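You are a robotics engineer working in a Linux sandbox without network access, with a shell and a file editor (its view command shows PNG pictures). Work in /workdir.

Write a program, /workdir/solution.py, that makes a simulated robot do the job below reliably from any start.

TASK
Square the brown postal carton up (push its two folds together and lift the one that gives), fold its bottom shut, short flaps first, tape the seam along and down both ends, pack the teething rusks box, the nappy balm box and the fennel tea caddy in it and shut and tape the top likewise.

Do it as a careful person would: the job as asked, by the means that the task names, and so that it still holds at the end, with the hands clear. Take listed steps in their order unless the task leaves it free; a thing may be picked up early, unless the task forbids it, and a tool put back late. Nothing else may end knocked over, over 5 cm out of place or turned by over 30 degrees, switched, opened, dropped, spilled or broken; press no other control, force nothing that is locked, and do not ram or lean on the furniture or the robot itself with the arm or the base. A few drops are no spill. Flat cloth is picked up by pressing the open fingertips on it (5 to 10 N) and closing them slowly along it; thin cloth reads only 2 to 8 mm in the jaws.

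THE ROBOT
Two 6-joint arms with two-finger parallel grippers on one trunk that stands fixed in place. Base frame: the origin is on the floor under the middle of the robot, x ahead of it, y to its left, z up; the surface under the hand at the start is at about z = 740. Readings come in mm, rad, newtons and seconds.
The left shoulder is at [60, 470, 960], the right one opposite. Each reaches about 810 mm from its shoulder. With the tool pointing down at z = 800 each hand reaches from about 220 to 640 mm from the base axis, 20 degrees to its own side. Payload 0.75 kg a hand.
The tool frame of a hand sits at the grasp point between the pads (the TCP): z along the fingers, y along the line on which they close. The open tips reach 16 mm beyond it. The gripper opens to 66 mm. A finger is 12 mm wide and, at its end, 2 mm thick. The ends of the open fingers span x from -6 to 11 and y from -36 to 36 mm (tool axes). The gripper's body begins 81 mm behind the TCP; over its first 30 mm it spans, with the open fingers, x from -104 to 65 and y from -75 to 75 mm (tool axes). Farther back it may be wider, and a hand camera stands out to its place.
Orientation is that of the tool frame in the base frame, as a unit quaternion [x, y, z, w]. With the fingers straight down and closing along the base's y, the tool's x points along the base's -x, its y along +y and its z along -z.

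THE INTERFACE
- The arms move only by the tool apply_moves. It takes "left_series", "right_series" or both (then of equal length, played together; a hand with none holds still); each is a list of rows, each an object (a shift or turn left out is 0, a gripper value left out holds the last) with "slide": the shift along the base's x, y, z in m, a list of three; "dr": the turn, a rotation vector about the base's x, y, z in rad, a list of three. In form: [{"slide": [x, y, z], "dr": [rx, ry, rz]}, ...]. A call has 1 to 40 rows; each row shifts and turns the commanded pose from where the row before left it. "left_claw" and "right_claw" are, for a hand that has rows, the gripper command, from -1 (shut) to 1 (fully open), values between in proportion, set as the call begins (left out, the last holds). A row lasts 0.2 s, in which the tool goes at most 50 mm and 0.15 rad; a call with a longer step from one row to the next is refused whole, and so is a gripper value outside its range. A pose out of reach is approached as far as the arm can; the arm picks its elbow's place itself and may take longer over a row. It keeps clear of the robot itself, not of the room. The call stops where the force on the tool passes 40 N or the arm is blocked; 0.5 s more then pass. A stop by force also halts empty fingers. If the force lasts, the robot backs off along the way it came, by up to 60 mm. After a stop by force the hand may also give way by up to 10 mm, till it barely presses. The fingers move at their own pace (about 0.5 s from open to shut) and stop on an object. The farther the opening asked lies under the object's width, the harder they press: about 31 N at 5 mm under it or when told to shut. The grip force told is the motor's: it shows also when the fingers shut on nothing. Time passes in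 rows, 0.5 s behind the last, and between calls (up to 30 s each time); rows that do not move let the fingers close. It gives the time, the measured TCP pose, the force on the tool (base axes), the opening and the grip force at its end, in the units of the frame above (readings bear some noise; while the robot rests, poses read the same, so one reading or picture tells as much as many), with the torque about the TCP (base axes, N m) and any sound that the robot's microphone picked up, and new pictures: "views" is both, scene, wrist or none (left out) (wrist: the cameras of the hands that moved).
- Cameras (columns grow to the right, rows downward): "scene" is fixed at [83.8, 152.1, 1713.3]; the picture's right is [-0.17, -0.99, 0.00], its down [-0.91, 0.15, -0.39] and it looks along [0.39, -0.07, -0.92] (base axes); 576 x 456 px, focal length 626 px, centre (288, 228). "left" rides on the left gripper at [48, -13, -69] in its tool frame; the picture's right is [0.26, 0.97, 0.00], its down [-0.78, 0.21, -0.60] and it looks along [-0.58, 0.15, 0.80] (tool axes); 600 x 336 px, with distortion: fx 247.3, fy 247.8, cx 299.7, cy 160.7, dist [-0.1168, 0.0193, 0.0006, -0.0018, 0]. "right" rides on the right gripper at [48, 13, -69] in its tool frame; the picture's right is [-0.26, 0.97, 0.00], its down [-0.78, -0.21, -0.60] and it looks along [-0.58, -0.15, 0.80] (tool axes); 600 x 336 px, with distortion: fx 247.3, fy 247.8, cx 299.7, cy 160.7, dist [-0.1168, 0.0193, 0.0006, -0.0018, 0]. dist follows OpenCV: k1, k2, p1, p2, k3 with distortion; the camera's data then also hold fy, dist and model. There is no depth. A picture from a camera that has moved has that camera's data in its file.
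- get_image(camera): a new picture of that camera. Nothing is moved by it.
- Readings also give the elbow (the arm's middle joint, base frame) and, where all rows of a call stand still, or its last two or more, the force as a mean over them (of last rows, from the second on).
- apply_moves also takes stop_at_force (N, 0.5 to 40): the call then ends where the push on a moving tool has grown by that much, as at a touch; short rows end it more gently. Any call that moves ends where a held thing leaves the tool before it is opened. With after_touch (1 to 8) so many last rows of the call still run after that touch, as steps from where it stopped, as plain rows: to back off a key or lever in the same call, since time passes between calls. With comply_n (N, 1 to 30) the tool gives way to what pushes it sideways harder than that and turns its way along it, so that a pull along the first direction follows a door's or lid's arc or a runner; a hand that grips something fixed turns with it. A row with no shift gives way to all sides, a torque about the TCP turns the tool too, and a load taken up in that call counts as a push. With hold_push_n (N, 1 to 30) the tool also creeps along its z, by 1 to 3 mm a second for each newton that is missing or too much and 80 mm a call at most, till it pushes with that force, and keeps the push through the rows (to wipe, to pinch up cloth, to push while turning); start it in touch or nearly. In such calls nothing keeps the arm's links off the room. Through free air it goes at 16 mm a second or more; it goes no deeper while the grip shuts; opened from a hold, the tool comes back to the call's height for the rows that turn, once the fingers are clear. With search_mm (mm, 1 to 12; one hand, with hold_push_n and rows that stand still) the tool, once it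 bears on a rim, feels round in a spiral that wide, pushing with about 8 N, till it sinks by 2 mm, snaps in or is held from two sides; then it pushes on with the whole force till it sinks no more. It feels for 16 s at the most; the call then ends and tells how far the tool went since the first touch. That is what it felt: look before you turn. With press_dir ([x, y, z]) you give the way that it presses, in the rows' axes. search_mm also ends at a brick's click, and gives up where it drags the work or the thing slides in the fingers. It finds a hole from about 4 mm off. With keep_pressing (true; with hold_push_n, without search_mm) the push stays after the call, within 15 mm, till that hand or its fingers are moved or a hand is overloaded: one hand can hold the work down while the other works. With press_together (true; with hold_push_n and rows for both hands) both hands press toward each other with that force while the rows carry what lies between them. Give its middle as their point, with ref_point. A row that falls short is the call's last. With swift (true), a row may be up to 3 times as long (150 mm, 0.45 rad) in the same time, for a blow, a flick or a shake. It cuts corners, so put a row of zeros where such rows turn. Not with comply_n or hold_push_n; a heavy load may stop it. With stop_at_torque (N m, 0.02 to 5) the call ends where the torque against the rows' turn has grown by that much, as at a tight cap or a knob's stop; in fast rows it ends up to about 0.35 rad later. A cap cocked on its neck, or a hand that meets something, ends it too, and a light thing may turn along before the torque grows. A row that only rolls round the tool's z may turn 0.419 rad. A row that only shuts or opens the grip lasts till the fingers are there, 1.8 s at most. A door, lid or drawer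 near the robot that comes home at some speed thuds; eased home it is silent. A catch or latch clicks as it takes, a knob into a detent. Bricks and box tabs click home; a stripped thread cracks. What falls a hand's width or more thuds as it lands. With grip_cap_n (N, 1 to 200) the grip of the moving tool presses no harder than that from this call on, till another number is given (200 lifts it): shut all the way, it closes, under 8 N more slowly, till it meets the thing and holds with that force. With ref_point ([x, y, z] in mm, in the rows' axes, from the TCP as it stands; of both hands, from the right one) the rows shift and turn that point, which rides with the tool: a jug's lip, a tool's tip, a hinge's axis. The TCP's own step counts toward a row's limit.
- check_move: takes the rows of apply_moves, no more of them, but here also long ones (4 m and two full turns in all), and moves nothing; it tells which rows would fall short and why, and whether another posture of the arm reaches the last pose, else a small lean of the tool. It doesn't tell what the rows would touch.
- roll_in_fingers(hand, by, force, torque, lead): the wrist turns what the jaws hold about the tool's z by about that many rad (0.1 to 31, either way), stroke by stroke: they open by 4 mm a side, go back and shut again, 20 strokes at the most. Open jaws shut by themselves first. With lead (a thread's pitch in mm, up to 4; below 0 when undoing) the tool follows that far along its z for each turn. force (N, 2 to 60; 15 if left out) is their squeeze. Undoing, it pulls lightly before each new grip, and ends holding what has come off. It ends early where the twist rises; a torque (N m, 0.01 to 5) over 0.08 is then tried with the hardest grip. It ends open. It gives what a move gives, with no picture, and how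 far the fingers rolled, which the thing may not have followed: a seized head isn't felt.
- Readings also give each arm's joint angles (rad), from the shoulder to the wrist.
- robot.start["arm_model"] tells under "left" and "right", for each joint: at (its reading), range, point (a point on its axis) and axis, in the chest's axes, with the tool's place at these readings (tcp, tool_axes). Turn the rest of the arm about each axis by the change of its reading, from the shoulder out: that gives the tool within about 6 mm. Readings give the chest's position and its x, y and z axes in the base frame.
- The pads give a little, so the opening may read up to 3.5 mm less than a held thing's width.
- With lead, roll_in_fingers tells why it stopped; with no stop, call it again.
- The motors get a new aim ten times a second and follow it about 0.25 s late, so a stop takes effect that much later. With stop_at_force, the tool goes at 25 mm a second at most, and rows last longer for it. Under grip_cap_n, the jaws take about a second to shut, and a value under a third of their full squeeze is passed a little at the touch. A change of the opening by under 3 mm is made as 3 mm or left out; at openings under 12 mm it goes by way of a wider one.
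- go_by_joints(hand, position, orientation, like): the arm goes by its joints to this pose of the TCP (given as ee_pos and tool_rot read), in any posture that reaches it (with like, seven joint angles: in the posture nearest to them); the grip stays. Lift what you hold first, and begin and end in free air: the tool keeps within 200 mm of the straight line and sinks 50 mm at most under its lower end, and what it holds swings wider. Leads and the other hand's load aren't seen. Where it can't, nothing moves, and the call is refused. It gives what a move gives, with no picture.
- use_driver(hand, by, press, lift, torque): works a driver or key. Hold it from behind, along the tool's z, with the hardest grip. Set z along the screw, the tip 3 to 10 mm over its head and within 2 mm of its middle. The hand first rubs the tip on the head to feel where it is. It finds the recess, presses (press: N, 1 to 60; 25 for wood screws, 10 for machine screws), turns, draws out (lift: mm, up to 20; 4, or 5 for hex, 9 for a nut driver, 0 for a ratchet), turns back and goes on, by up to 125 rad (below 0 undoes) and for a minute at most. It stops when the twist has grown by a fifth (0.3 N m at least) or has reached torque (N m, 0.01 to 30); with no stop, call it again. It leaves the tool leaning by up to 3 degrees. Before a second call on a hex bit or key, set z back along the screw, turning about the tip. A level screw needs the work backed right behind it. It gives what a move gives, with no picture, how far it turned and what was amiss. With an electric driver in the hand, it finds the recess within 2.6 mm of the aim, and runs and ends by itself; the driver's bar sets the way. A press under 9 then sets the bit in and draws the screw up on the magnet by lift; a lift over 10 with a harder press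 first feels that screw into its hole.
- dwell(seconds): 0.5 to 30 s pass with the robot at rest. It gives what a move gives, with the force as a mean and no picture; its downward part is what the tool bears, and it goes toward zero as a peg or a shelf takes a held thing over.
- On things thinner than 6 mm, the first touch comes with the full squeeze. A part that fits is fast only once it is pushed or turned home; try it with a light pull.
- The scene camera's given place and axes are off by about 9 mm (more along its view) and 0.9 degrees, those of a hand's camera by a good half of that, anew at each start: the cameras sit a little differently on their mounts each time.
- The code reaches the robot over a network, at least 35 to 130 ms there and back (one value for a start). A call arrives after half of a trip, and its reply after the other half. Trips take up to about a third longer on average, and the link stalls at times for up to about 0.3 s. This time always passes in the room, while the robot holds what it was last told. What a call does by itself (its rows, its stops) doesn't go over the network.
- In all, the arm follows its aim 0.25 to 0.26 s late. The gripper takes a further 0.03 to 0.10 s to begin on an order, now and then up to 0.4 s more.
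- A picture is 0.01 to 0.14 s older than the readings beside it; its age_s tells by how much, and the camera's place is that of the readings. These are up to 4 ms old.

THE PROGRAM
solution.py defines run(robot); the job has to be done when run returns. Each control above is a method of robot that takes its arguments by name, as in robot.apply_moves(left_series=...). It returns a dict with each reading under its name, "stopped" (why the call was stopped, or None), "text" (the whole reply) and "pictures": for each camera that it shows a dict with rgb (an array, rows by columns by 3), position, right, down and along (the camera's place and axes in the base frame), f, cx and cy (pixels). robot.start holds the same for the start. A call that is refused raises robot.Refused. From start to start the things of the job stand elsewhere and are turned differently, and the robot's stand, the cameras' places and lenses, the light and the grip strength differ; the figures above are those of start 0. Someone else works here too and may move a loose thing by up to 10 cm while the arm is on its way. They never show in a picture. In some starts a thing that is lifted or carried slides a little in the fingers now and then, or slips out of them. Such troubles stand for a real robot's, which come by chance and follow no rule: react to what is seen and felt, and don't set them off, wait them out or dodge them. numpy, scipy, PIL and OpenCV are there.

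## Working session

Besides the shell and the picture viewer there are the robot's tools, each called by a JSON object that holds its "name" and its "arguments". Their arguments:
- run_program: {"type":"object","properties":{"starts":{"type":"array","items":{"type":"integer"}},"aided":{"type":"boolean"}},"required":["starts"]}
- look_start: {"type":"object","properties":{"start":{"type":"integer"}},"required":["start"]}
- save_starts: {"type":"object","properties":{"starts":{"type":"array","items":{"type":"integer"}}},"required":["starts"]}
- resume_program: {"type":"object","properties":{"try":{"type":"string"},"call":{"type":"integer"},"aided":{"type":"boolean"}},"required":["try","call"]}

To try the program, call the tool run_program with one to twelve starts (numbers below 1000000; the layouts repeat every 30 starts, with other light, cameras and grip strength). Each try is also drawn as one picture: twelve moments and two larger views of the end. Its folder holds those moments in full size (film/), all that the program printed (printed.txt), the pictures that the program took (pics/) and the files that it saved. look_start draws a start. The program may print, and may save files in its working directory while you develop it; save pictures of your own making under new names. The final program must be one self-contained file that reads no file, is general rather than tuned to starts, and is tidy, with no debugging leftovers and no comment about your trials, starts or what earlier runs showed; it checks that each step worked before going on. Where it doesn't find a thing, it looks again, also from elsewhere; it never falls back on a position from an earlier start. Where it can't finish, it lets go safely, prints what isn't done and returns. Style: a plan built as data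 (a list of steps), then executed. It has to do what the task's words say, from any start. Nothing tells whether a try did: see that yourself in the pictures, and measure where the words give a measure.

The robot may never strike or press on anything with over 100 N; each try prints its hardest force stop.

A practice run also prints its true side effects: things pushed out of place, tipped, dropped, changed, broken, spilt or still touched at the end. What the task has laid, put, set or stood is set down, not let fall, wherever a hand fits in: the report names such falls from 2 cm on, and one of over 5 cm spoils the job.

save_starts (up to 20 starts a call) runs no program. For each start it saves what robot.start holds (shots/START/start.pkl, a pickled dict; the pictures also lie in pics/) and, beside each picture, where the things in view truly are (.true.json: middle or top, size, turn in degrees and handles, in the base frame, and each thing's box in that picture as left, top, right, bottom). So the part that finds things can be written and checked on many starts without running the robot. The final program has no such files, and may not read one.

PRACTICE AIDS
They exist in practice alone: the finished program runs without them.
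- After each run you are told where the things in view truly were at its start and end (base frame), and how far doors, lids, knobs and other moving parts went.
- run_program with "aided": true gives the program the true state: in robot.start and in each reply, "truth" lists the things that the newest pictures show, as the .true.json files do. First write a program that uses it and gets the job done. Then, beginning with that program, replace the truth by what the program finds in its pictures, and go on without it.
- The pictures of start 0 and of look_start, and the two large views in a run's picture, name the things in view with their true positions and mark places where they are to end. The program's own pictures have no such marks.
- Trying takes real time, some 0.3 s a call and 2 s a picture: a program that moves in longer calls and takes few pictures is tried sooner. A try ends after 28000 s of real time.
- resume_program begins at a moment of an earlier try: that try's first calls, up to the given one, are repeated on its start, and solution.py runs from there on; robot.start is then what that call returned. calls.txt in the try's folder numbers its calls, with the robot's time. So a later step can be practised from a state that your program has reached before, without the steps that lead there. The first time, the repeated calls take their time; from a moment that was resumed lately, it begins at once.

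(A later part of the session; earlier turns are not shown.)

```bash
cd /workdir; cat dev/f/g_carton.py
```

```text
# ---------------------------------------------------------------- the job's state

CLEAR = {"left": Pose(vec(280, 300, 1000), DOWN), "right": Pose(vec(300, -380, 1000), DOWN)}

Carried = namedtuple("Carried", "hand put_back")


class Job:
    def __init__(self, robot):
        self.arms = Arms(robot)
        self.eyes = Eyes(robot, self.arms)
        self.carton = Carton("lying", 400, 30, -90, 2)
        self.mishaps = Trouble, robot.Refused
        self.attempt, self.might_be = 0, []
        self.carried = self.gun_place = self.gun_slip = None
        self.brought = set()

    def look(self, *expected, cameras=()):
        self.carton = self.eyes.carton(expected or [self.carton], cameras)
        return self.carton

    def approach(self, move, site=Carton.site, **paths):
        """Brings the hands up to the carton and looks from there, anew if it is no longer where it was."""
        for _ in range(3):
            before = self.carton
            move(site(before), **paths)
            if self.look(cameras=HANDS).is_near(*before[1:4], 15, 6):
                return site(self.carton)
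        raise Trouble("the carton doesn't stay put")

    def stand_clear(self):
        self.arms.swing(**CLEAR)

    def take_stock(self):
        """After a mishap the carton may rest another way, and its walls and flaps may stand at any angle."""
        carton = self.carton
        if carton.stance == "lying":
            others = [carton._replace(opening=angle) for angle in (2, 15, 30, 50, 70, 88)]
        else:
            others = [carton._replace(left=angle, right=angle) for angle in (-20, 15, 50, 88)]
        self.arms.grip(left=OPEN, right=OPEN)
        self.arms.swing(**both(lambda side: Pose(vec(360, 240 * side - 50, 1060), axes_zx(-Z, side * Y))))
        carton = self.look(carton, *others, *self.might_be, cameras=HANDS)
        for flap in Carton._fields[-4:] if carton.stance != "lying" else ():
            others = [carton._replace(**{flap: angle}) for angle in (-15, 20, 55, 90)]
            carton = self.look(carton, *others, cameras=HANDS)

    def put_back(self):
        """Returns what is still in the fingers to where it came from."""
        for _ in range(3):
            if self.carried and self.arms.hands[self.carried.hand].opening > 10:
                with suppress(*self.mishaps):
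                    self.carried.put_back()
        self.carried = None

    def let_go(self):
        """Eases off, draws the fingers back and takes the hands away."""
        hands = self.arms.hands
        self.arms.left.holds = self.arms.right.holds = False
        self.arms.right.load = Load()
        self.arms.go(speed=4, **{name: hand.goal._replace(force=ZERO) for name, hand in hands.items()})
        self.arms.grip(**{name: max(hand.opening, 20) for name, hand in hands.items()})
        backed = {name: moved(hand.goal, 10 * Z - 40 * hand.goal.axes[:, 2]) for name, hand in hands.items()}
        self.arms.fly(speed=12, **{name: [pose, moved(pose, max(0, 1020 - pose.position[2]) * Z)]
                                   for name, pose in backed.items()})


def survey(job):
    """Finds the flat carton. The hands' cameras then view it two ways, which shows how cameras and joints sit."""
    job.stand_clear()
    job.eyes.calibrate()
    job.look()
    job.approach(job.arms.fly, **both(lambda side: Pose(vec(85 - 225 * side, -10, 270), axes_zx(-Z, -side * X))))
    job.approach(job.arms.fly, **both(lambda side: Pose(vec(85 - 155 * side, -130, 240), rot(Z, 90) @ DOWN)))


# ---------------------------------------------------------------- squaring up

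FLAT_PLACE, SQUARING_PLACE = (315, 20, -90), (410, -60, -90)


def drag_into_reach(job):
    """Draws the flat carton clear of the other things, with the fingertips pressed on it."""
    arms, depth = job.arms, dict.fromkeys(HANDS, 0)

    def press(side, above=0, force=0):
        height = (9.7 + depth["left"] if side > 0 else 13.7 + depth["right"]) + above
        return tip_at(vec(85 - 135 * side, -28, height), axes_zx(-Z, -Y), -force * Z)

    if job.carton.opening > 12 or job.carton.is_near(*FLAT_PLACE, 20, 6):
        return
    arms.grip(left=0, right=0)
    site = job.approach(arms.fly, **both(press, [70]))
    arms.fly(site, **both(press, [20]))
    depth = arms.touch(site, **both(press))
    goal = Carton("lying", *FLAT_PLACE, 2)
    frames = [between(site, goal.site(), t) for t in np.linspace(0, 1, 6)]
    arms.go(speed=10, rest=2, **carried(both(press, [0, 8]), frames))
    arms.go(goal.site(), 4, **both(press, [0], [15]))
    arms.fly(goal.site(), **both(press, [90]))
    check(job.look(goal).is_near(*FLAT_PLACE, 35, 10), "the flat carton didn't come along")


def carried(grips, frames):
    return {name: [within(frame, grip[-1]) for frame in frames] for name, grip in grips.items()}


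def slanted(side, tilt):
    """Fingers that point down and toward the lying carton's middle, and close along its length."""
    return axes_zx(side * sind(tilt) * X - cosd(tilt) * Z, -Y)


class Squaring:
    """The left fingers stand on the table as a stop for the one fold; the right ones push the other fold toward it
    and lift it along its arc."""

    def __init__(self, job):
        self.job, self.arms = job, job.arms
        self.stop, self.fold = vec(-135, -15, 1.9), vec(292, -15, 0.75)
        self.site, self.opening = job.carton.site(), 2

    def tip(self, hand):
        return self.site.axes.T @ (hand.tip - self.site.position)

    def arc(self, opening):
        return self.fold + 170 * vec(cosd(opening) - 1, 0, sind(opening) - sind(2))

    def backstop(self, force=0, tilt=22, above=0):
        push = max(force / 2, force - 6) * X - min(force, 13) * (above == 0) * Z
        return tip_at(self.stop + above * Z, slanted(1, tilt), push)

    def push(self, opening, force, tilt, below=0):
        toward_stop = -unit(vec(240 + 170 * cosd(opening), 0, 170 * sind(opening)))
        return tip_at(self.arc(opening) - below * Z, slanted(-1, tilt), force * toward_stop)

    def astride(self, opening, above=0, down=0):
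        """Open fingers on both sides of the lifted fold; pushing it down drives it on along its arc."""
        axes = slanted(-1, 90 - opening / 2)
        point = self.arc(opening) + (1.5 + above) * Z + axes[:, 2] * (14 * cosd(opening / 2) - 3.5) / sind(opening / 2)
        return tip_at(point, axes, -(2.2 + down * cosd(opening)) / sind(opening) * (down > 0) * X - down * Z)

    def span(self):
        return np.linalg.norm(self.arms.left.tip - self.arms.right.tip)

    def take_hold(self, lift):
        """Feels for the table, then pushes the right fold, just above its crease, until the left one meets the stop."""
        arms, right = self.arms, self.arms.right

        def beside(side, above):
            return tip_at((self.stop if side > 0 else self.fold + 12 * X) + above * Z, slanted(side, 22))

        def poke(along, force=0):
            return tip_at(self.arc(self.opening) + along * X - (self.opening > 6) * 6 * Z, slanted(-1, 22), -force * X)

        def miss():
            return self.site.axes.T @ (right.pose.position - right.goal.position)

        arms.grip(left=6, right=0)
        site = self.site = self.job.approach(arms.fly, **both(beside, [90 + 100 * sind(self.job.carton.opening)]))
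        self.opening = self.job.carton.opening if self.job.carton.opening > 6 else 2
        arms.fly(site, 15, **both(beside, [20]))
        arms.touch(site, **both(beside, [0]))
        self.stop, self.fold = self.tip(arms.left), at_height(self.fold, self.tip(right)[2] + lift)
        arms.go(site, 6, left=self.backstop()._replace(force=-8 * Z), right=poke(14))
        for _ in range(4):
            arms.go(site, 2, right=[poke(12), poke(6)])
            right.trim(1, Z)
            if abs(miss()[2]) < 0.8:
                break
        for along in range(-2, -50, -4):
            arms.go(site, 2, right=poke(along))
            if miss()[0] > 3.5:
                break
            right.trim(0.6, Z)
        check(miss()[0] > 3.5, "the fingers missed the fold")
        self.fold[0] += along + miss()[0]
        arms.go(site, 2, left=self.backstop(9), right=poke(0, 6))

    def prise_open(self):
        """Lifts the fold a little and pushes ever harder until the walls part, which brings the folds closer."""
        arms, span = self.arms, self.span()

        def lift(opening, force):
            return self.push(self.opening + opening, 0, 28)._replace(force=-force * X)

        arms.go(self.site, 5, left=[self.backstop(10), self.backstop(12)], right=[lift(8, 7), lift(8, 13)])
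        for force in (12, 16, 20, 24):
            arms.go(self.site, 5, rest=2, left=self.backstop(force), right=lift(18, force))
            if self.span() < span - 3:
                break
        stages = ((24, 6), (35, 4))
        arms.go(self.site, 6, left=[self.backstop(force) for _, force in stages],
                right=[self.push(max(opening, self.opening + 18), force, 28) for opening, force in stages])
        check(self.span() < span - 9, "the fold didn't give")

    def seen_at(self, opening):
        return Carton("lying", *within(self.site, Pose(at_height(self.fold - 290 * X, 0) + 15 * Y, DOWN)).position[:2],
                      heading(self.site.axes[:, 0]), opening)

    def push_square(self):
        """Carries the half-open carton to where there is room, and bends it well past square, as it springs back."""
        arms, site, least = self.arms, self.site, min(self.opening + 18, 80)

        def push(opening, *how):
            return self.push(max(opening, least), *how)

        arms.go(site, 6, left=self.backstop(3), right=[push(48, 3, 30, 1), push(60, 3, 30, 2)])
        arms.go(site, 2, left=self.backstop(2, above=5))
        site = self.site = Carton("lying", *SQUARING_PLACE).site()
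        arms.go(site, 6, left=[self.backstop(4, 22, 7), self.backstop(3, 30, 7), self.backstop(3, 40, 7)],
                right=[push(60, 4, 30, 2), push(72, 3, 38, 3), push(80, 3, 45, 3)])
        arms.go(site, right=self.push(80, 0, 45, 3)._replace(force=-2 * X))
        arms.grip(right=28)
        above = arms.touch(site, right=self.astride(80)._replace(force=-2 * X))["right"]
        arms.go(site, 3, right=[self.astride(80, above, 10), self.astride(84, above, 11)])
        arms.go(site, 5, rest=0, right=[self.astride(88, above, 11), self.astride(94, above, 10)],
                left=[moved(self.backstop(0, 40, 12), -15 * X), moved(self.backstop(0, 42, 40), -35 * X)])
        arms.fly(site, 25, left=moved(self.backstop(0, 45, 200), -160 * X))
        over = ((100, 9), (107, 8), (114, 7), (120, 6), (126, 5), (132, 5))
        arms.go(site, 6, rest=2, right=[self.astride(opening, above, down) for opening, down in over])
        arms.wait(30)
        arms.wait(30)
        back = ((125, 3), (115, 3), (105, 3), (97, 3), (90, 2), (80, 0))
        arms.go(site, 6, right=[self.astride(opening, above, down) for opening, down in back])
        arms.fly(site, 8, right=moved(self.astride(80, above), 25 * X + 40 * Z))


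def square_up(job):
    if job.carton.opening > 76:
        return
    squaring = Squaring(job)
    job.might_be = [Carton("lying", *SQUARING_PLACE, angle) for angle in (30, 50, 70, 88)]
    squaring.take_hold((9, 8, 10)[job.attempt % 3])
    squaring.prise_open()
    squaring.push_square()
    check(job.look(squaring.seen_at(86), squaring.seen_at(50)).opening > 76, "the carton sprang back")


# ---------------------------------------------------------------- moving the squared carton

PACKING_PLACE = (378, 45, 0)


def tumble(job, grips, start, end, axis, heights, over):
    """Lifts the carton, rolls it by a quarter about an axis of the frame it is held by, and lowers it. `heights` are
    that frame's before and after, and `end` gives its place and axes but for the roll; it stops `over` that."""
    frames = []
    for t in np.linspace(0, 1, 11):
        position, axes, _ = between(start, end, t)
        height = TABLE + heights[0] * cosd(90 * t) + heights[1] * sind(90 * t) + 18
        frames.append(Pose(at_height(position, height), axes @ rot(axis, 90 * t)))
    job.arms.go(speed=11, turn=0.06, **carried(grips, frames))
    down = moved(frames[-1], (over - 18) * Z)
    job.arms.go(down, 4, **grips)
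    return down


def check_pinch(job):
    check(all(0.3 < hand.opening < 6 for hand in job.arms.hands.values()), "a hand missed its flap")


def stand_up(job):
    """Takes the lying carton by its short bottom flaps and stands it on its top flaps."""
    arms = job.arms

    def site(carton):
        return moved(carton.frame(), 58 * cosd(carton.opening) * carton.frame().axes[:, 0])

    def pinch(side, back=0, above=0):
        axes = rot(X, -10) @ axes_zy(Y, -X)
        return Pose(vec(-122 * side, -119, 58 + above) - back * axes[:, 2], axes)

    if job.carton.stance == "inverted":
        return
    job.might_be = [Carton("inverted", 345, -18, 90)]
    arms.grip(left=43, right=43)
    arms.fly(site(job.carton), **both(pinch, [60, 120]))
    frame = job.approach(arms.fly, site, **both(pinch, [60, 10]))
    check(job.carton.opening > 76, "the carton isn't square")
    arms.fly(frame, 10, **both(pinch, [45]))
    arms.go(frame, 8, **both(pinch))
    arms.grip(left=0, right=0)
    check_pinch(job)
    frame = tumble(job, both(pinch), frame, Pose(vec(345, -20, 0), rot(Z, -90)), -X, (88.5, 136.5), 3)
    arms.grip(left=40, right=40)
    arms.go(frame, 15, **both(pinch, [28]))
    arms.swing(left=Pose(vec(300, 300, 1060), DOWN), right=Pose(vec(300, -330, 1060), DOWN))
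    job.look(*job.might_be)


# Where along the seam each hand pinches its long flap, and how it is held, so that both wrists stay within range.
ACROSS = {1: (0, rot(Y, 15) @ axes_zx(-Z, X)), -1: (-30, rot(Y, -52) @ axes_zx(-Z, -X))}
TURNING = {1: (0, rot(Y, 3) @ DOWN), -1: (-25, rot(Y, -45) @ DOWN)}
ALONG = {1: (0, DOWN), -1: (0, DOWN)}
BY_THE_ENDS = {1: (45, DOWN), -1: (45, DOWN)}


def long_pinch(holds, reach=66):
    def pinch(side, angle, back=0, force=0):
        along, axes = holds[side]
        flap = rot(X, side * (angle[side] if isinstance(angle, dict) else angle))
        point = vec(along, side * WIDE, LONG_WALL - SHORT_WALL) + flap @ (reach * Z - back * axes[:, 2])
        return tip_at(point, flap @ axes, -force * Z)
    return pinch


def long_angles(carton):
    return {1: np.clip(carton.left, -30, 20), -1: np.clip(carton.right, -30, 20)}


def take_long_flaps(job, pinch):
    arms = job.arms
    site = job.approach(arms.fly, **both(pinch, (long_angles(job.carton), 55)))
    arms.fly(site, 10, **both(pinch, [long_angles(job.carton)]))
    arms.grip(left=0, right=0)
    check_pinch(job)
    return site


def bend_out(job, site, pinch, angle, force):
    """Bends both pinched long flaps outward by this angle, eases them back to where they will rest, and lets go."""
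    arms, rest = job.arms, -0.57 * (angle - 10)
    arms.go(site, 10, 0.06, 3, **both(pinch, *[(a, 0, force) for a in np.linspace(0, -angle, 6)]))
    arms.go(site, 10, 0.06, **both(pinch, *[[a] for a in np.linspace(-angle, rest, 4)]))
    arms.grip(left=40, right=40)
    arms.fly(site, 20, **both(pinch, (rest, 60)))
    return rest


def spread_long_flaps(job, holds=ACROSS, angle=34, force=4):
    """Makes room for the hands between the long flaps."""
    arms, pinch = job.arms, long_pinch(holds)
    angles = long_angles(job.carton)
    if job.attempt and max(angles.values()) < -0.3 * angle:
        return
    arms.grip(left=40, right=40)
    arms.fly(job.carton.site(), **both(pinch, (angles, 110)))
    site = take_long_flaps(job, pinch)
    rest = bend_out(job, site, pinch, angle, force)
    arms.fly(site, 20, **both(pinch, (0, 120)))
    carton = job.look(job.carton._replace(left=rest, right=rest))
    check(max(carton.left, carton.right) < -4, "the long flaps didn't stay spread")


def slide(job, x, y, yaw, holds=ALONG):
    """Slides the standing carton to this place by its long flaps, and again if it ends up too far off."""
    arms = job.arms
    for _ in range(3):
        if job.carton.is_near(x, y, yaw, 9, 4):
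            return
        holds = holds if abs(wrap(job.carton.yaw - yaw)) > 40 else ALONG
        pinch, angles = long_pinch(holds), long_angles(job.carton)
        arms.grip(left=40, right=40)
        arms.swing(job.carton.site(), **both(pinch, (angles, 90 if holds is ALONG else 62)))
        site, angles = take_long_flaps(job, pinch), long_angles(job.carton)
        goal = job.carton._replace(x=x, y=y, yaw=yaw)
        job.might_be = [goal, goal._replace(yaw=(job.carton.yaw + yaw) / 2)]
        frames = [between(site, goal.site(), t) for t in np.linspace(0, 1, 10)]
        arms.go(speed=11, turn=0.08, rest=2, **carried(both(pinch, [angles]), frames))
        arms.grip(left=40, right=40)
        arms.fly(goal.site(), 20, **both(pinch, (angles, 70 if holds is ALONG else 50)))
        job.look(goal)
    check(job.carton.is_near(x, y, yaw, 15, 6), "the carton didn't slide into place")


def tip_over(job):
    """Clamps the inverted carton between the hands and rolls it onto its far end."""
    arms = job.arms

    def site(carton):
        return within(carton.site(), Pose(vec(-25, 0, -SHORT_WALL), np.eye(3)))

    def clamp(side, half, force=0, above=0, tilt=0):
        return tip_at(vec(0, side * half, above), rot(X, side * (tilt - 90)) @ axes_zx(-Z, side * Y), -side * force * Y)

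    if job.carton.stance == "on end":
        return
    job.might_be = [Carton("on end", 412, -20, 0)]
    arms.swing(site(job.carton), **both(clamp, (170, 0, 170, 40)))
    arms.grip(left=63, right=63)
    frame = job.approach(arms.fly, site, **both(clamp, (150, 0, 100, 30)))
    arms.fly(frame, **both(clamp, (115, 0, 20, 15), [105]))
    arms.go(frame, 4, **both(clamp, [88.5], (88.5, 10)))
    frame = tumble(job, both(clamp, (88.5, 10)), frame, Pose(vec(410, -20, 0), np.eye(3)), Y, (136.5, 148.5), -3)
    arms.go(moved(frame, 3 * Z), 4, **both(clamp, [88.5], [110]))
    arms.fly(moved(frame, 63 * Z), **both(clamp, [140]))
    job.look(*job.might_be)


def set_upright(job):
    """Takes the carton by its long top flaps, sets it on its bottom and spreads those flaps."""
    arms, pinch = job.arms, long_pinch(BY_THE_ENDS, 60)

    def site(carton):
        return moved(carton.site(), -SHORT_WALL * carton.site().axes[:, 2])

    def hold(side, back=0, above=0, out=0):
        return moved(pinch(side, 0, back), vec(above, side * out, SHORT_WALL))

    if job.carton.stance == "upright":
        spread_long_flaps(job, ALONG, 52, 0)
        return slide(job, *PACKING_PLACE)
    job.might_be = [Carton("upright", *PACKING_PLACE)]
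    arms.swing(**both(lambda side: Pose(vec(300, 260 * side - 20, 1000), rot(Y, -45) @ DOWN)))
    arms.grip(left=43, right=43)
    arms.fly(site(job.carton), **both(hold, (70, 30, 60)))
    frame = job.approach(arms.fly, site, **both(hold, (60, 10)))
    arms.fly(frame, 10, **both(hold, [45]))
    arms.go(frame, 8, **both(hold))
    arms.grip(left=0, right=0)
    check_pinch(job)
    frame = tumble(job, both(hold), frame, Pose(vec(372, 45, 0), rot(Y, -90)), Y, (123.5, 52.25), -5)
    frame = moved(frame, SHORT_WALL * Z)
    rest = bend_out(job, frame, pinch, 52, 0)
    arms.fly(frame, 20, **both(lambda side: moved(pinch(side, rest, 110), 40 * side * Y)))
    job.look(job.might_be[0]._replace(left=rest, right=rest))


# ---------------------------------------------------------------- folding the flaps

def on_flap(outward, hinge, radius, angle, axes, off, force):
    """Fingertips `off` the outer face of a flap that is folded in by this angle, `radius` from its hinge."""
    normal = outward * cosd(angle) + Z * sind(angle)
    return tip_at(hinge + radius * (Z * cosd(angle) - outward * sind(angle)) + off * normal, axes, -force * normal)


def on_short_flap(end, angle, off, force, tilt, roll=0):
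    axes = rot(X, roll) @ rot(Y, end * tilt) @ axes_zx(-Z, -end * X)
    off += 2 + 6 * abs(cosd(angle + tilt))
    return on_flap(end * X, end * LONG * X, np.interp(angle, [90, 150], [66, 60]), angle, axes, off, force)


def on_long_flap(side, angle, off=0, force=0):
    tilt = np.interp(angle, [-25, 40, 90], [58, 42, 35])
    axes = rot(X, -side * tilt) @ axes_zx(-Z, -side * Y)
    off += 2 + 6 * abs(cosd(angle + tilt))
    return on_flap(side * Y, vec(20, side * WIDE, 3.5), np.interp(angle, [40, 90], [68, 56]), angle, axes, off, force)


def beside(side, along=20, out=170, above=130):
    return tip_at(vec(along, side * out, above), rot(X, -side * 40) @ axes_zx(-Z, -side * Y))


def short_fold(*angles):
    return [(angle, 0, min(angle / 25, 4)) for angle in angles]


OVERBEND, EASE_BACK = short_fold(105, 120, 130, 140, 155), [[angle] for angle in (140, 125, 110, 95, 80)]


def fold_bottom_short_flaps(job):
    """Bends both short flaps far into the empty carton, so that they spring back no farther than level."""
    arms = job.arms

    def push(side, angle, off=0, force=0):
        return on_short_flap(side, angle, off, force, np.interp(angle, [0, 70, 100, 150], [40, 30, 22, 0]))

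    def above(side):
        return tip_at(vec(150 * side, 0, 150), rot(Y, 30 * side) @ axes_zx(-Z, -side * X))

    def on_the_way(side):
        return tip_at(vec(190 * side, 0, 190), rot(Y, 20 * side) @ axes_zx(-Z, Y))

    arms.fly(job.carton.site(), **both(on_the_way))
    arms.grip(left=59, right=59)
    site = job.approach(arms.fly, **both(above))
    arms.fly(site, 15, **both(push, (0, 30), (0, 12)))
    arms.go(site, 6, **both(push, *short_fold(0, 15, 30, 45, 60, 75, 90), *OVERBEND))
    arms.wait(15)
    arms.go(site, 8, **both(push, *EASE_BACK))
    arms.fly(site, **both(above))
    carton = job.look(job.carton._replace(near=100, far=100), cameras=HANDS)
    check(min(carton.near, carton.far) > 84, "the short flaps sprang back")


def fold_top_short_flaps(job):
    """Bends the far flap well in, over the empty half, and the near one, over the goods, until it is level."""
    arms = job.arms

    def push(side, angle, off=0, force=0):
        if side > 0:
            return on_short_flap(-1, angle, off, force, np.interp(angle, [0, 70, 100], [40, 30, 25]))
        tilt = np.interp(angle, [0, 70, 100, 150], [25, 15, 10, -5])
        return on_short_flap(1, angle, off, force, tilt, np.interp(angle, [0, 30, 60], [30, 15, 0]))

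    def above(side, angle, off, height):
        pose = push(side, angle, off)
        return tip_at(at_height(pose.position + TO_TIP * pose.axes[:, 2], height), pose.axes)

    arms.grip(left=50, right=50)
    site = job.approach(arms.swing, **both(above, (0, 30, 140)))
    arms.fly(site, 15, **both(push, (0, 30), (0, 12)))
    arms.go(site, 6, **both(push, *short_fold(0, 15, 30, 45, 60, 75, 92)))
    arms.go(site, 6, right=both(push, *OVERBEND)["right"])
    arms.wait(15)
    arms.go(site, 8, left=[push(1, angle) for angle in (85, 75, 65, 55, 45)], right=both(push, *EASE_BACK)["right"])
    arms.fly(site, left=above(1, 30, 0, 130), right=above(-1, 50, 0, 130))
    check(job.look(job.carton._replace(near=55, far=98), cameras=HANDS).far > 84, "the far flap sprang back")


def long_fold(first):
    angles = (first, 0, 15, 30, 45, 60, 75, 90)
    return [(angle, 0, np.interp(angle, [first, 30, 90], [0, 3, 8.5])) for angle in angles]


def check_pressed(job, *hands):
    for hand in hands:
        check(hand.tip[2] < job.carton.site().position[2] + 18, f"the {hand.name} long flap doesn't go down")


def fold_bottom_long_flaps(job):
    arms = job.arms
    arms.grip(left=59, right=59)
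    site = job.approach(arms.swing if job.attempt else arms.fly, **both(beside))
    arms.fly(site, 15, **both(on_long_flap, (-15, 35), (-15, 12)))
    arms.go(site, 6, **both(on_long_flap, *long_fold(-15)))
    check_pressed(job, arms.left, arms.right)


def fold_top_long_flaps(job):
    """The left hand keeps the near flap level until the right long flap lies on it."""
    arms = job.arms

    def on_near_flap(angle, off=0, force=0):
        axes = rot(Y, -np.interp(angle, [0, 60, 90], [30, 20, 10])) @ rot(Z, -15) @ axes_zx(-Z, -Y)
        return on_flap(-X, vec(-LONG, 35, 0), np.interp(angle, [0, 90], [66, 55]), angle, axes, off + 4, force)

    def fold(name):
        arms.fly(site, 15, **{name: both(on_long_flap, (-23, 35), (-23, 12))[name]})
        arms.go(site, 6, **{name: both(on_long_flap, *long_fold(-23))[name]})
        check_pressed(job, arms.hands[name])

    if job.carton.near > 80:
        return fold_bottom_long_flaps(job)
    arms.grip(left=0, right=59)
    site = job.approach(arms.swing, left=on_near_flap(50, 75), right=beside(-1, out=180))
    arms.go(site, 8, rest=2, left=[on_near_flap(*stage) for stage in ((50, 15), (60, 0, 2), (75, 0, 3), (92, 0, 4))])
    fold("right")
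    arms.fly(site, 15, left=[on_near_flap(90, 10), on_near_flap(90, 115)._replace(axes=on_near_flap(40).axes)])
    arms.fly(site, left=beside(1, out=180))
    arms.grip(left=59)
    fold("left")


HOLDING = rot(Z, -25) @ rot(Y, -38) @ DOWN


def hold_shut(job):
    """The left hand takes over both long flaps, one finger on each, near the seam's near end."""
    arms, site = job.arms, job.carton.site()

    def across_seam(angle, off=0, force=0):
        return moved(on_flap(Y, vec(-70, WIDE - 30, 7.2), 57, angle, HOLDING, 1.75, force), off * Z)

    arms.wait(5)
    arms.go(site, 8, rest=0, left=[on_long_flap(1, angle) for angle in (80, 65, 50, 35)])
    arms.fly(site, left=[beside(1, 0, 120, 120), tip_at(vec(-70, 90, 120), rot(Z, -25) @ rot(Y, -20) @ DOWN),
                         across_seam(45, 45)])
    arms.grip(left=OPEN)
    arms.fly(site, 10, left=across_seam(45, 12))
    stages = ((50, 1), (60, 3), (75, 6), (90, 10), (90, 14))
    arms.go(site, 5, rest=2, left=[across_seam(angle, 0, force) for angle, force in stages])
    arms.go(site, 5, rest=0, right=on_long_flap(-1, 90))
    arms.fly(site, 20, right=[on_long_flap(-1, 90, 25), beside(-1, above=120)])
    arms.swing(right=CLEAR["right"])
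    carton = job.look(job.carton._replace(left=90, right=90, near=92, far=92))
    check(min(carton.left, carton.right) > 78, "a long flap got away")
```

```bash
cd /workdir; cat dev/f/h_things.py dev/f/i_plan.py
```

```text
# ---------------------------------------------------------------- picking things up

def find(job, name, thing):
    """Looks for a thing with a hand's camera, from one place after another; None if it is nowhere to be seen."""
    side = HANDS[name]
    job.arms.grip(**{name: OPEN})
    for x, y, z in ((290, 340, 1000), (380, 380, 1030), (250, 440, 1030), (350, 220, 1080)):
        job.arms.swing(**{name: Pose(vec(x, side * y, z), DOWN)})
        seen = job.eyes.thing(name, thing._replace(x=x + 140, y=side * y), 220)
        if seen:
            return seen
    return None


def close_in(job, name, thing, grasp, opening):
    """Finds a thing and lowers the open fingers round it, looking again on the way; gives the thing as it lies."""
    arms, backward = job.arms, grasp.axes[:, 0] * vec(1, 1, 0)
    for _ in range(3):
        seen = find(job, name, thing)
        check(seen, f"the {thing.name} isn't to be seen")
        thing = seen
        for move, above, back in ((arms.swing, 130, 45), (arms.fly, 55, 25)):
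            move(thing.site(), **{name: moved(grasp, above * Z + back * backward)})
            seen = job.eyes.thing(name, thing, 25)
            if not seen or np.hypot(seen.x - thing.x, seen.y - thing.y) > 25:
                arms.fly(thing.site(), **{name: moved(grasp, 150 * Z)})
                break
            thing = seen
        else:
            arms.grip(**{name: opening})
            arms.fly(thing.site(), 15, **{name: moved(grasp, 42 * Z)})
            arms.go(thing.site(), 8, **{name: grasp})
            return thing
    raise Trouble(f"the {thing.name} doesn't stay put")


# ---------------------------------------------------------------- packing

FLOOR = 747.0


def pack(job, good, height, width, grasp, turn, spots):
    """Carries one of the goods into the carton, lowers it at the first of `spots` and shoves it on to the second.
    `grasp` is how deep the fingers take it, how far they lean and how far they are off its middle."""
    arms, (depth, lean, off) = job.arms, grasp
    grasp = tip_at(vec(off, 0, height - depth), rot(Y, lean) @ axes_zx(-Z, -X))
    if good.name in job.brought and not find(job, "left", good):
        return
    good = close_in(job, "left", good, grasp, width + 18)
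    arms.grip(15, left=0)

    def set_down(frame):
        arms.go(frame, 4, left=[moved(grasp, 6 * Z), moved(grasp, -2 * Z)])
        arms.grip(left=width + 12)
        job.carried = None

    def put_back():
        arms.fly(good.site(), 15, left=[moved(grasp, 200 * Z), moved(grasp, 20 * Z)])
        set_down(good.site())

    def check_grip():
        check(abs(arms.left.opening - width) < 6, f"the {good.name} isn't in the fingers")

    def inside(spot, above=0):
        frame = within(job.carton.site(), Pose(vec(*spot, 0), rot(Z, turn - 90)))
        return frame._replace(position=at_height(frame.position, FLOOR + above))

    check_grip()
    arms.go(good.site(), 8, left=moved(grasp, 30 * Z))
    job.carried = Carried("left", put_back)
    lifted, over = moved(good.site(), 156 * Z), inside(spots[0], 198)
    passing = Pose(over.position + 200 * Y, slerp(lifted.axes, over.axes, 0.6))
    arms.fly(speed=25, left=[within(frame, grasp) for frame in (lifted, passing)])
    job.look()
    job.brought.add(good.name)
    arms.fly(inside(spots[0], 198), 25, left=grasp)
    check_grip()
    arms.fly(inside(spots[0], 50), 15, left=grasp)
    arms.go(speed=6, left=[within(frame, grasp) for frame in (inside(spots[0], 8), inside(spots[1], 6))])
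    check_grip()
    set_down(inside(spots[1]))
    way_out = inside(spots[1], 30), inside(mix(vec(*spots[1]), vec(*spots[0]), 0.4), 70), inside(spots[1], 160)
    arms.fly(speed=15, left=[within(frame, grasp) for frame in way_out])
    top = points_in(inside(spots[1]), [(x, y, height) for x in range(-14, 15, 4) for y in range(-14, 15, 4)])
    card = job.eyes.colour_at("left", "kraft", top)[0]
    arms.fly(moved(inside(spots[1], 183), 200 * Y), left=grasp)
    check((card < 0.7).sum() >= (card > 0.7).sum() / 3, f"the {good.name} isn't to be seen in the carton")


# ---------------------------------------------------------------- taping

ROLLER, ROLLER_RADIUS, GUN_WEIGHT, GUN_CENTRE = vec(142.5, -51.5, 0), 12.0, 3.5, vec(20, 0, 0)


def gun_load(weight):
    return Load(weight, *[GUN_GRIP.axes.T @ (point - GUN_GRIP.position) for point in (GUN_CENTRE, ROLLER)])


def nose_down(pitch):
    return rot(Y, pitch) @ rot(X, 90)


def raising(gun, slip):
    """The grip's path that rears the lying gun up on its nose, so that its weight never twists it in the fingers."""
    lying, grip = gun.site(), moved(GUN_GRIP, max(0, -slip[5] - 4) * Z)
    roller, reared = lying.position + lying.axes @ ROLLER, rot(Z, min(5, gun.yaw)) @ nose_down(66)
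    path = []
    for t in np.linspace(0, 1, 13):
        axes = slerp(lying.axes, reared, t)
        flat = axes[2, 2]
        height = TABLE + 29 * flat + ROLLER_RADIUS * np.sqrt(max(0, 1 - flat ** 2)) + 150 * max(0, 0.6 - flat)
        nose = at_height(roller - 110 * t * lying.axes[:, 0], height)
        path.append(within(Pose(nose - axes @ ROLLER, axes), grip))
    return path


def check_handle(job):
    check(14 < job.arms.right.opening < 32, "the tape gun's handle isn't in the fingers")


def take_gun(job):
    arms = job.arms
    gun = close_in(job, "right", GUN, GUN_GRIP, 53)
    job.gun_place, job.gun_slip = job.gun_place or gun, np.zeros(6)
    arms.grip(right=0)
    check_handle(job)
    job.carried = Carried("right", lambda: lay_gun_down(job))
    arms.go(speed=12, turn=0.06, right=raising(gun, job.gun_slip)[1:])
    check_handle(job)
    arms.right.load = gun_load(GUN_WEIGHT)


def lay_gun_down(job):
    arms, path = job.arms, raising(job.gun_place, job.gun_slip)[::-1]
    job.carried = Carried("right", lambda: lay_gun_down(job))
    arms.go(speed=20, right=[moved(path[0], 60 * Z), path[0]])
    arms.right.load = gun_load(2)
    arms.go(speed=10, turn=0.06, rest=2, right=path[1:])
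    arms.right.load, job.carried = Load(), None
    arms.grip(right=53)
    arms.fly(speed=20, right=moved(path[-1], 130 * Z))


class Taping:
    """Leads the gun's roller over the carton. A waypoint is the roller's place along the seam and above the flaps, the
    gun's pitch, and the push along the seam and upward. After each move a look tells where the roller truly is."""

    def __init__(self, job):
        self.job, self.arms = job, job.arms
        self.shift, self.twist = np.zeros((2, 3))
        self.roller, self.last, self.sounds = None, None, ""
        job.carried = Carried("right", self.break_off)

    def site(self):
        return moved(self.job.carton.site(), 5.25 * Z)

    def pose(self, along, above, pitch, push=(0, 0), aside=0):
        axes, force = from_rotvec(self.twist) @ nose_down(pitch), vec(push[0], 0, push[1])
        moment = np.cross(axes @ (ROLLER - GUN_GRIP.position), force)
        moment += np.cross(axes @ (GUN_CENTRE - GUN_GRIP.position), 2 * Z)
        give = rot(Z, moment @ axes[:, 2] / 110)
        position = vec(along, aside, above) + self.shift + axes @ (GUN_GRIP.position - ROLLER)
        return Pose(position, axes @ give @ GUN_GRIP.axes, force)

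    def go(self, *waypoints, speed=4, free=(0, 0)):
        """`free` tells whether nothing holds the roller along the seam, and up and down, so that a miss that way can
        be made up for. Gives whether tape was heard to run."""
        self.last = waypoints[-1]
        self.arms.go(self.site(), speed, rest=2, right=[self.pose(*waypoint) for waypoint in waypoints])
        heard = self.arms.heard
        self.sounds += heard
        check_handle(self.job)
        gun, self.job.carton, self.job.gun_slip = self.job.eyes.held_gun(self.job.carton, self.job.gun_slip)
        gun = within(inverted(self.site()), gun)
        self.roller = gun.position + gun.axes @ ROLLER
        along, above, pitch, *rest = waypoints[-1]
        wanted = vec(along, rest[1] if len(rest) > 1 else 0, above)
        self.shift -= vec(0.8 * free[0], 0.6, 0.8 * free[1]) * (self.roller - wanted)
        self.twist += 0.4 * vec(1, all(free), 1) * to_rotvec(nose_down(pitch) @ gun.axes.T)
        return "rip" in heard

    def far_end(self):
        self.go((160, 50, 56, (0, 0), -120), speed=25, free=(1, 1))
        self.go((160, 40, 56), speed=20, free=(1, 1))
        self.go((158, 10, 56), (158, -44, 58), speed=8, free=(1, 1))
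        self.go((150, -46, 58), speed=8, free=(1, 1))
        pitch, force = 77, 3
        self.go((140, -46, 60, (-1, 0)), (135, -46, pitch, (-force, 0)))
        while "rip" not in self.sounds:
            pitch, force = pitch + 1, force + 1
            check(force < 9, "the tape doesn't take on the far end")
            self.go((135, -46, pitch, (-force, 0)))
        push = (-max(force + 0.8, 5.5), 0)
        self.go((135, -46, pitch, push), (135, -28, pitch, push))
        self.go((135, -6, pitch - 2, push))

    def top(self):
        push = (-1.5, -8)
        self.go((135, -6, 72), (139, 6, 66), (132, 20, 66))
        self.go((108, 20, 66), free=(1, 1))
        self.go((104, 12, 66), (102, 11, 66, push))
        self.go((78, 11, 66, push))
        hold_aside(self.job)
        along = 78
        while self.roller[0] > -109:
            along -= min(30, self.roller[0] + 114)
            check(along > -150, "the roller doesn't get along the seam")
            self.go((along, 11, 66, push))
        return along

    def near_end(self, along):
        self.go((along, 11, 66), (self.roller[0] - 8, 19, 58), (-132, 18, 40), (-143, 8, 28), free=(1, 1))
        above, force = -11, 6
        self.go((-142, above, 28), free=(1, 1))
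        if abs(self.roller[2] - above) > 3:
            self.go((-142, above, 28), free=(1, 1))
        while not self.go((-135, above, 28), (-135, above, 28, (force, 0))):
            force += 1.5
            check(force < 12, "the tape doesn't take on the near end")
        check(self.roller[2] < 0, "the roller slipped off the near end")
        while self.roller[2] > -41:
            above -= min(14, self.roller[2] + 45)
            check(above > -65, "the roller doesn't get down the near end")
            self.go((-135, above, 28, (force + 1, -1)))
        check("snap" not in self.sounds, "the tape parted on the way")
        self.go((-135, above, 28), (-150, above, 30), (-157, 6, 38))
        self.go((-165, 60, 45), speed=8)
        self.go((-100, 85, 60, (0, 0), -200), speed=20)
        check("snap" in self.sounds, "the tape wasn't cut")

    def break_off(self):
        """Takes the gun off the carton from wherever it is, which cuts the tape, and lays it down."""
        along, above, pitch = self.last[:3]
        along, above = (160 * np.sign(along), above) if abs(along) > LONG else (along, max(above, 20))
        way = (along, above, pitch), (along, 80, mix(pitch, 60, 0.6)), (along, 85, 60, (0, 0), -200)
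        self.arms.go(self.site(), 8, right=[self.pose(*waypoint) for waypoint in way])
        lay_gun_down(self.job)


BESIDE_SEAM = rot(X, -40) @ axes_zx(-Z, -Y)


def hold_aside(job):
    """Once the tape holds the far end, the left hand moves out of the gun's way and presses the left flap."""
    arms, site = job.arms, job.carton.site()
    arms.go(site, 5, rest=0, left=tip_at(vec(-70, 0, 9), HOLDING))
    arms.fly(site, 20, left=[tip_at(vec(-82, 3, 24), HOLDING), tip_at(vec(-90, 110, 50), HOLDING),
                             tip_at(vec(-20, 110, 50), BESIDE_SEAM), tip_at(vec(-10, 62, 25), BESIDE_SEAM)])
    arms.go(site, 4, rest=2, left=[tip_at(vec(-10, 56, 9), BESIDE_SEAM, -force * Z) for force in (0, 15)])


def tape_seam(job):
    arms, site = job.arms, job.carton.site()
    take_gun(job)
    taping = Taping(job)
    taping.far_end()
    taping.near_end(taping.top())
    arms.go(site, 5, rest=0, left=tip_at(vec(-10, 56, 9), BESIDE_SEAM))
    arms.fly(site, 20, left=[tip_at(vec(-10, out, above), BESIDE_SEAM) for out, above in ((62, 40), (170, 120))])
    lay_gun_down(job)
    check_tape(job)


def check_tape(job):
    """All along the seam the tape must show, more orange than the card on either side."""
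    site = job.look().site()
    lines = [points_in(site, [(along, aside, 5) for along in range(-110, 111, 10)]) for aside in (-50, -12, 12, 50)]
    right, *tape, left = job.eyes.colour_at("scene", "orange", *lines)
    bare = np.minimum(*tape) < np.fmin(left, right) + 0.15
    check(bare.sum() < 4, "the tape doesn't cover the seam")
# ---------------------------------------------------------------- the plan

# `back` is how many of the steps before it are done over when a step is tried again.
Step = namedtuple("Step", "what action arguments back", defaults=[(), 0])
ATTEMPTS = 4

PLAN = [
    Step("find the carton", survey),
    Step("draw the flat carton into reach", drag_into_reach),
    Step("square the carton up", square_up, back=1),
    Step("stand it bottom up", stand_up, back=1),
    Step("spread the long bottom flaps", spread_long_flaps),
    Step("fold the short bottom flaps", fold_bottom_short_flaps),
    Step("turn the seam toward the gun", slide, (385, -70, 11, TURNING)),
    Step("fold the long bottom flaps", fold_bottom_long_flaps),
    Step("hold the bottom shut", hold_shut, back=1),
    Step("tape the bottom", tape_seam, back=2),
    Step("tip the carton over", tip_over),
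    Step("set it on its bottom", set_upright),
    Step("pack the teething rusks box", pack, (RUSKS, 70, 46, (22, -12, 0), 0, ((-20, -13), (-44, -13)))),
    Step("pack the nappy balm box", pack, (BALM, 34, 40, (16, -12, -15), 90, ((45, -12), (-17, -12)))),
    Step("pack the fennel tea caddy", pack, (CADDY, 72, 53, (22, 10, 0), 0, ((-12, 45), (-12, 45)))),
    Step("turn the carton for its short flaps", slide, (358, -55, -25)),
    Step("fold the short top flaps", fold_top_short_flaps),
    Step("turn the seam toward the gun", slide, (385, -70, 13)),
    Step("fold the long top flaps", fold_top_long_flaps),
    Step("hold the top shut", hold_shut, back=1),
    Step("tape the top", tape_seam, back=2),
    Step("take the hands away", Job.stand_clear),
]


def succeeds(job, steps):
    """Carries out the steps. After a mishap it frees the hands and looks how things stand."""
    try:
        for step in steps:
            step.action(job, *step.arguments)
            job.might_be = []
        return True
    except job.mishaps as mishap:
        print(f"Trying to {step.what}: {mishap}.")
    for remedy in (job.put_back, job.let_go, job.stand_clear, job.take_stock):
        try:
            remedy()
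        except job.mishaps as mishap:
            print(f"After that: {mishap}.")
    return False


def run(robot):
    job = Job(robot)
    for index, step in enumerate(PLAN):
        for job.attempt in range(ATTEMPTS):
            if succeeds(job, PLAN[index - (step.back if job.attempt else 0):index + 1]):
                break
        else:
            print("Not done:", "; ".join(step.what for step in PLAN[index:]))
            return
    print("The carton is packed and taped.")
```

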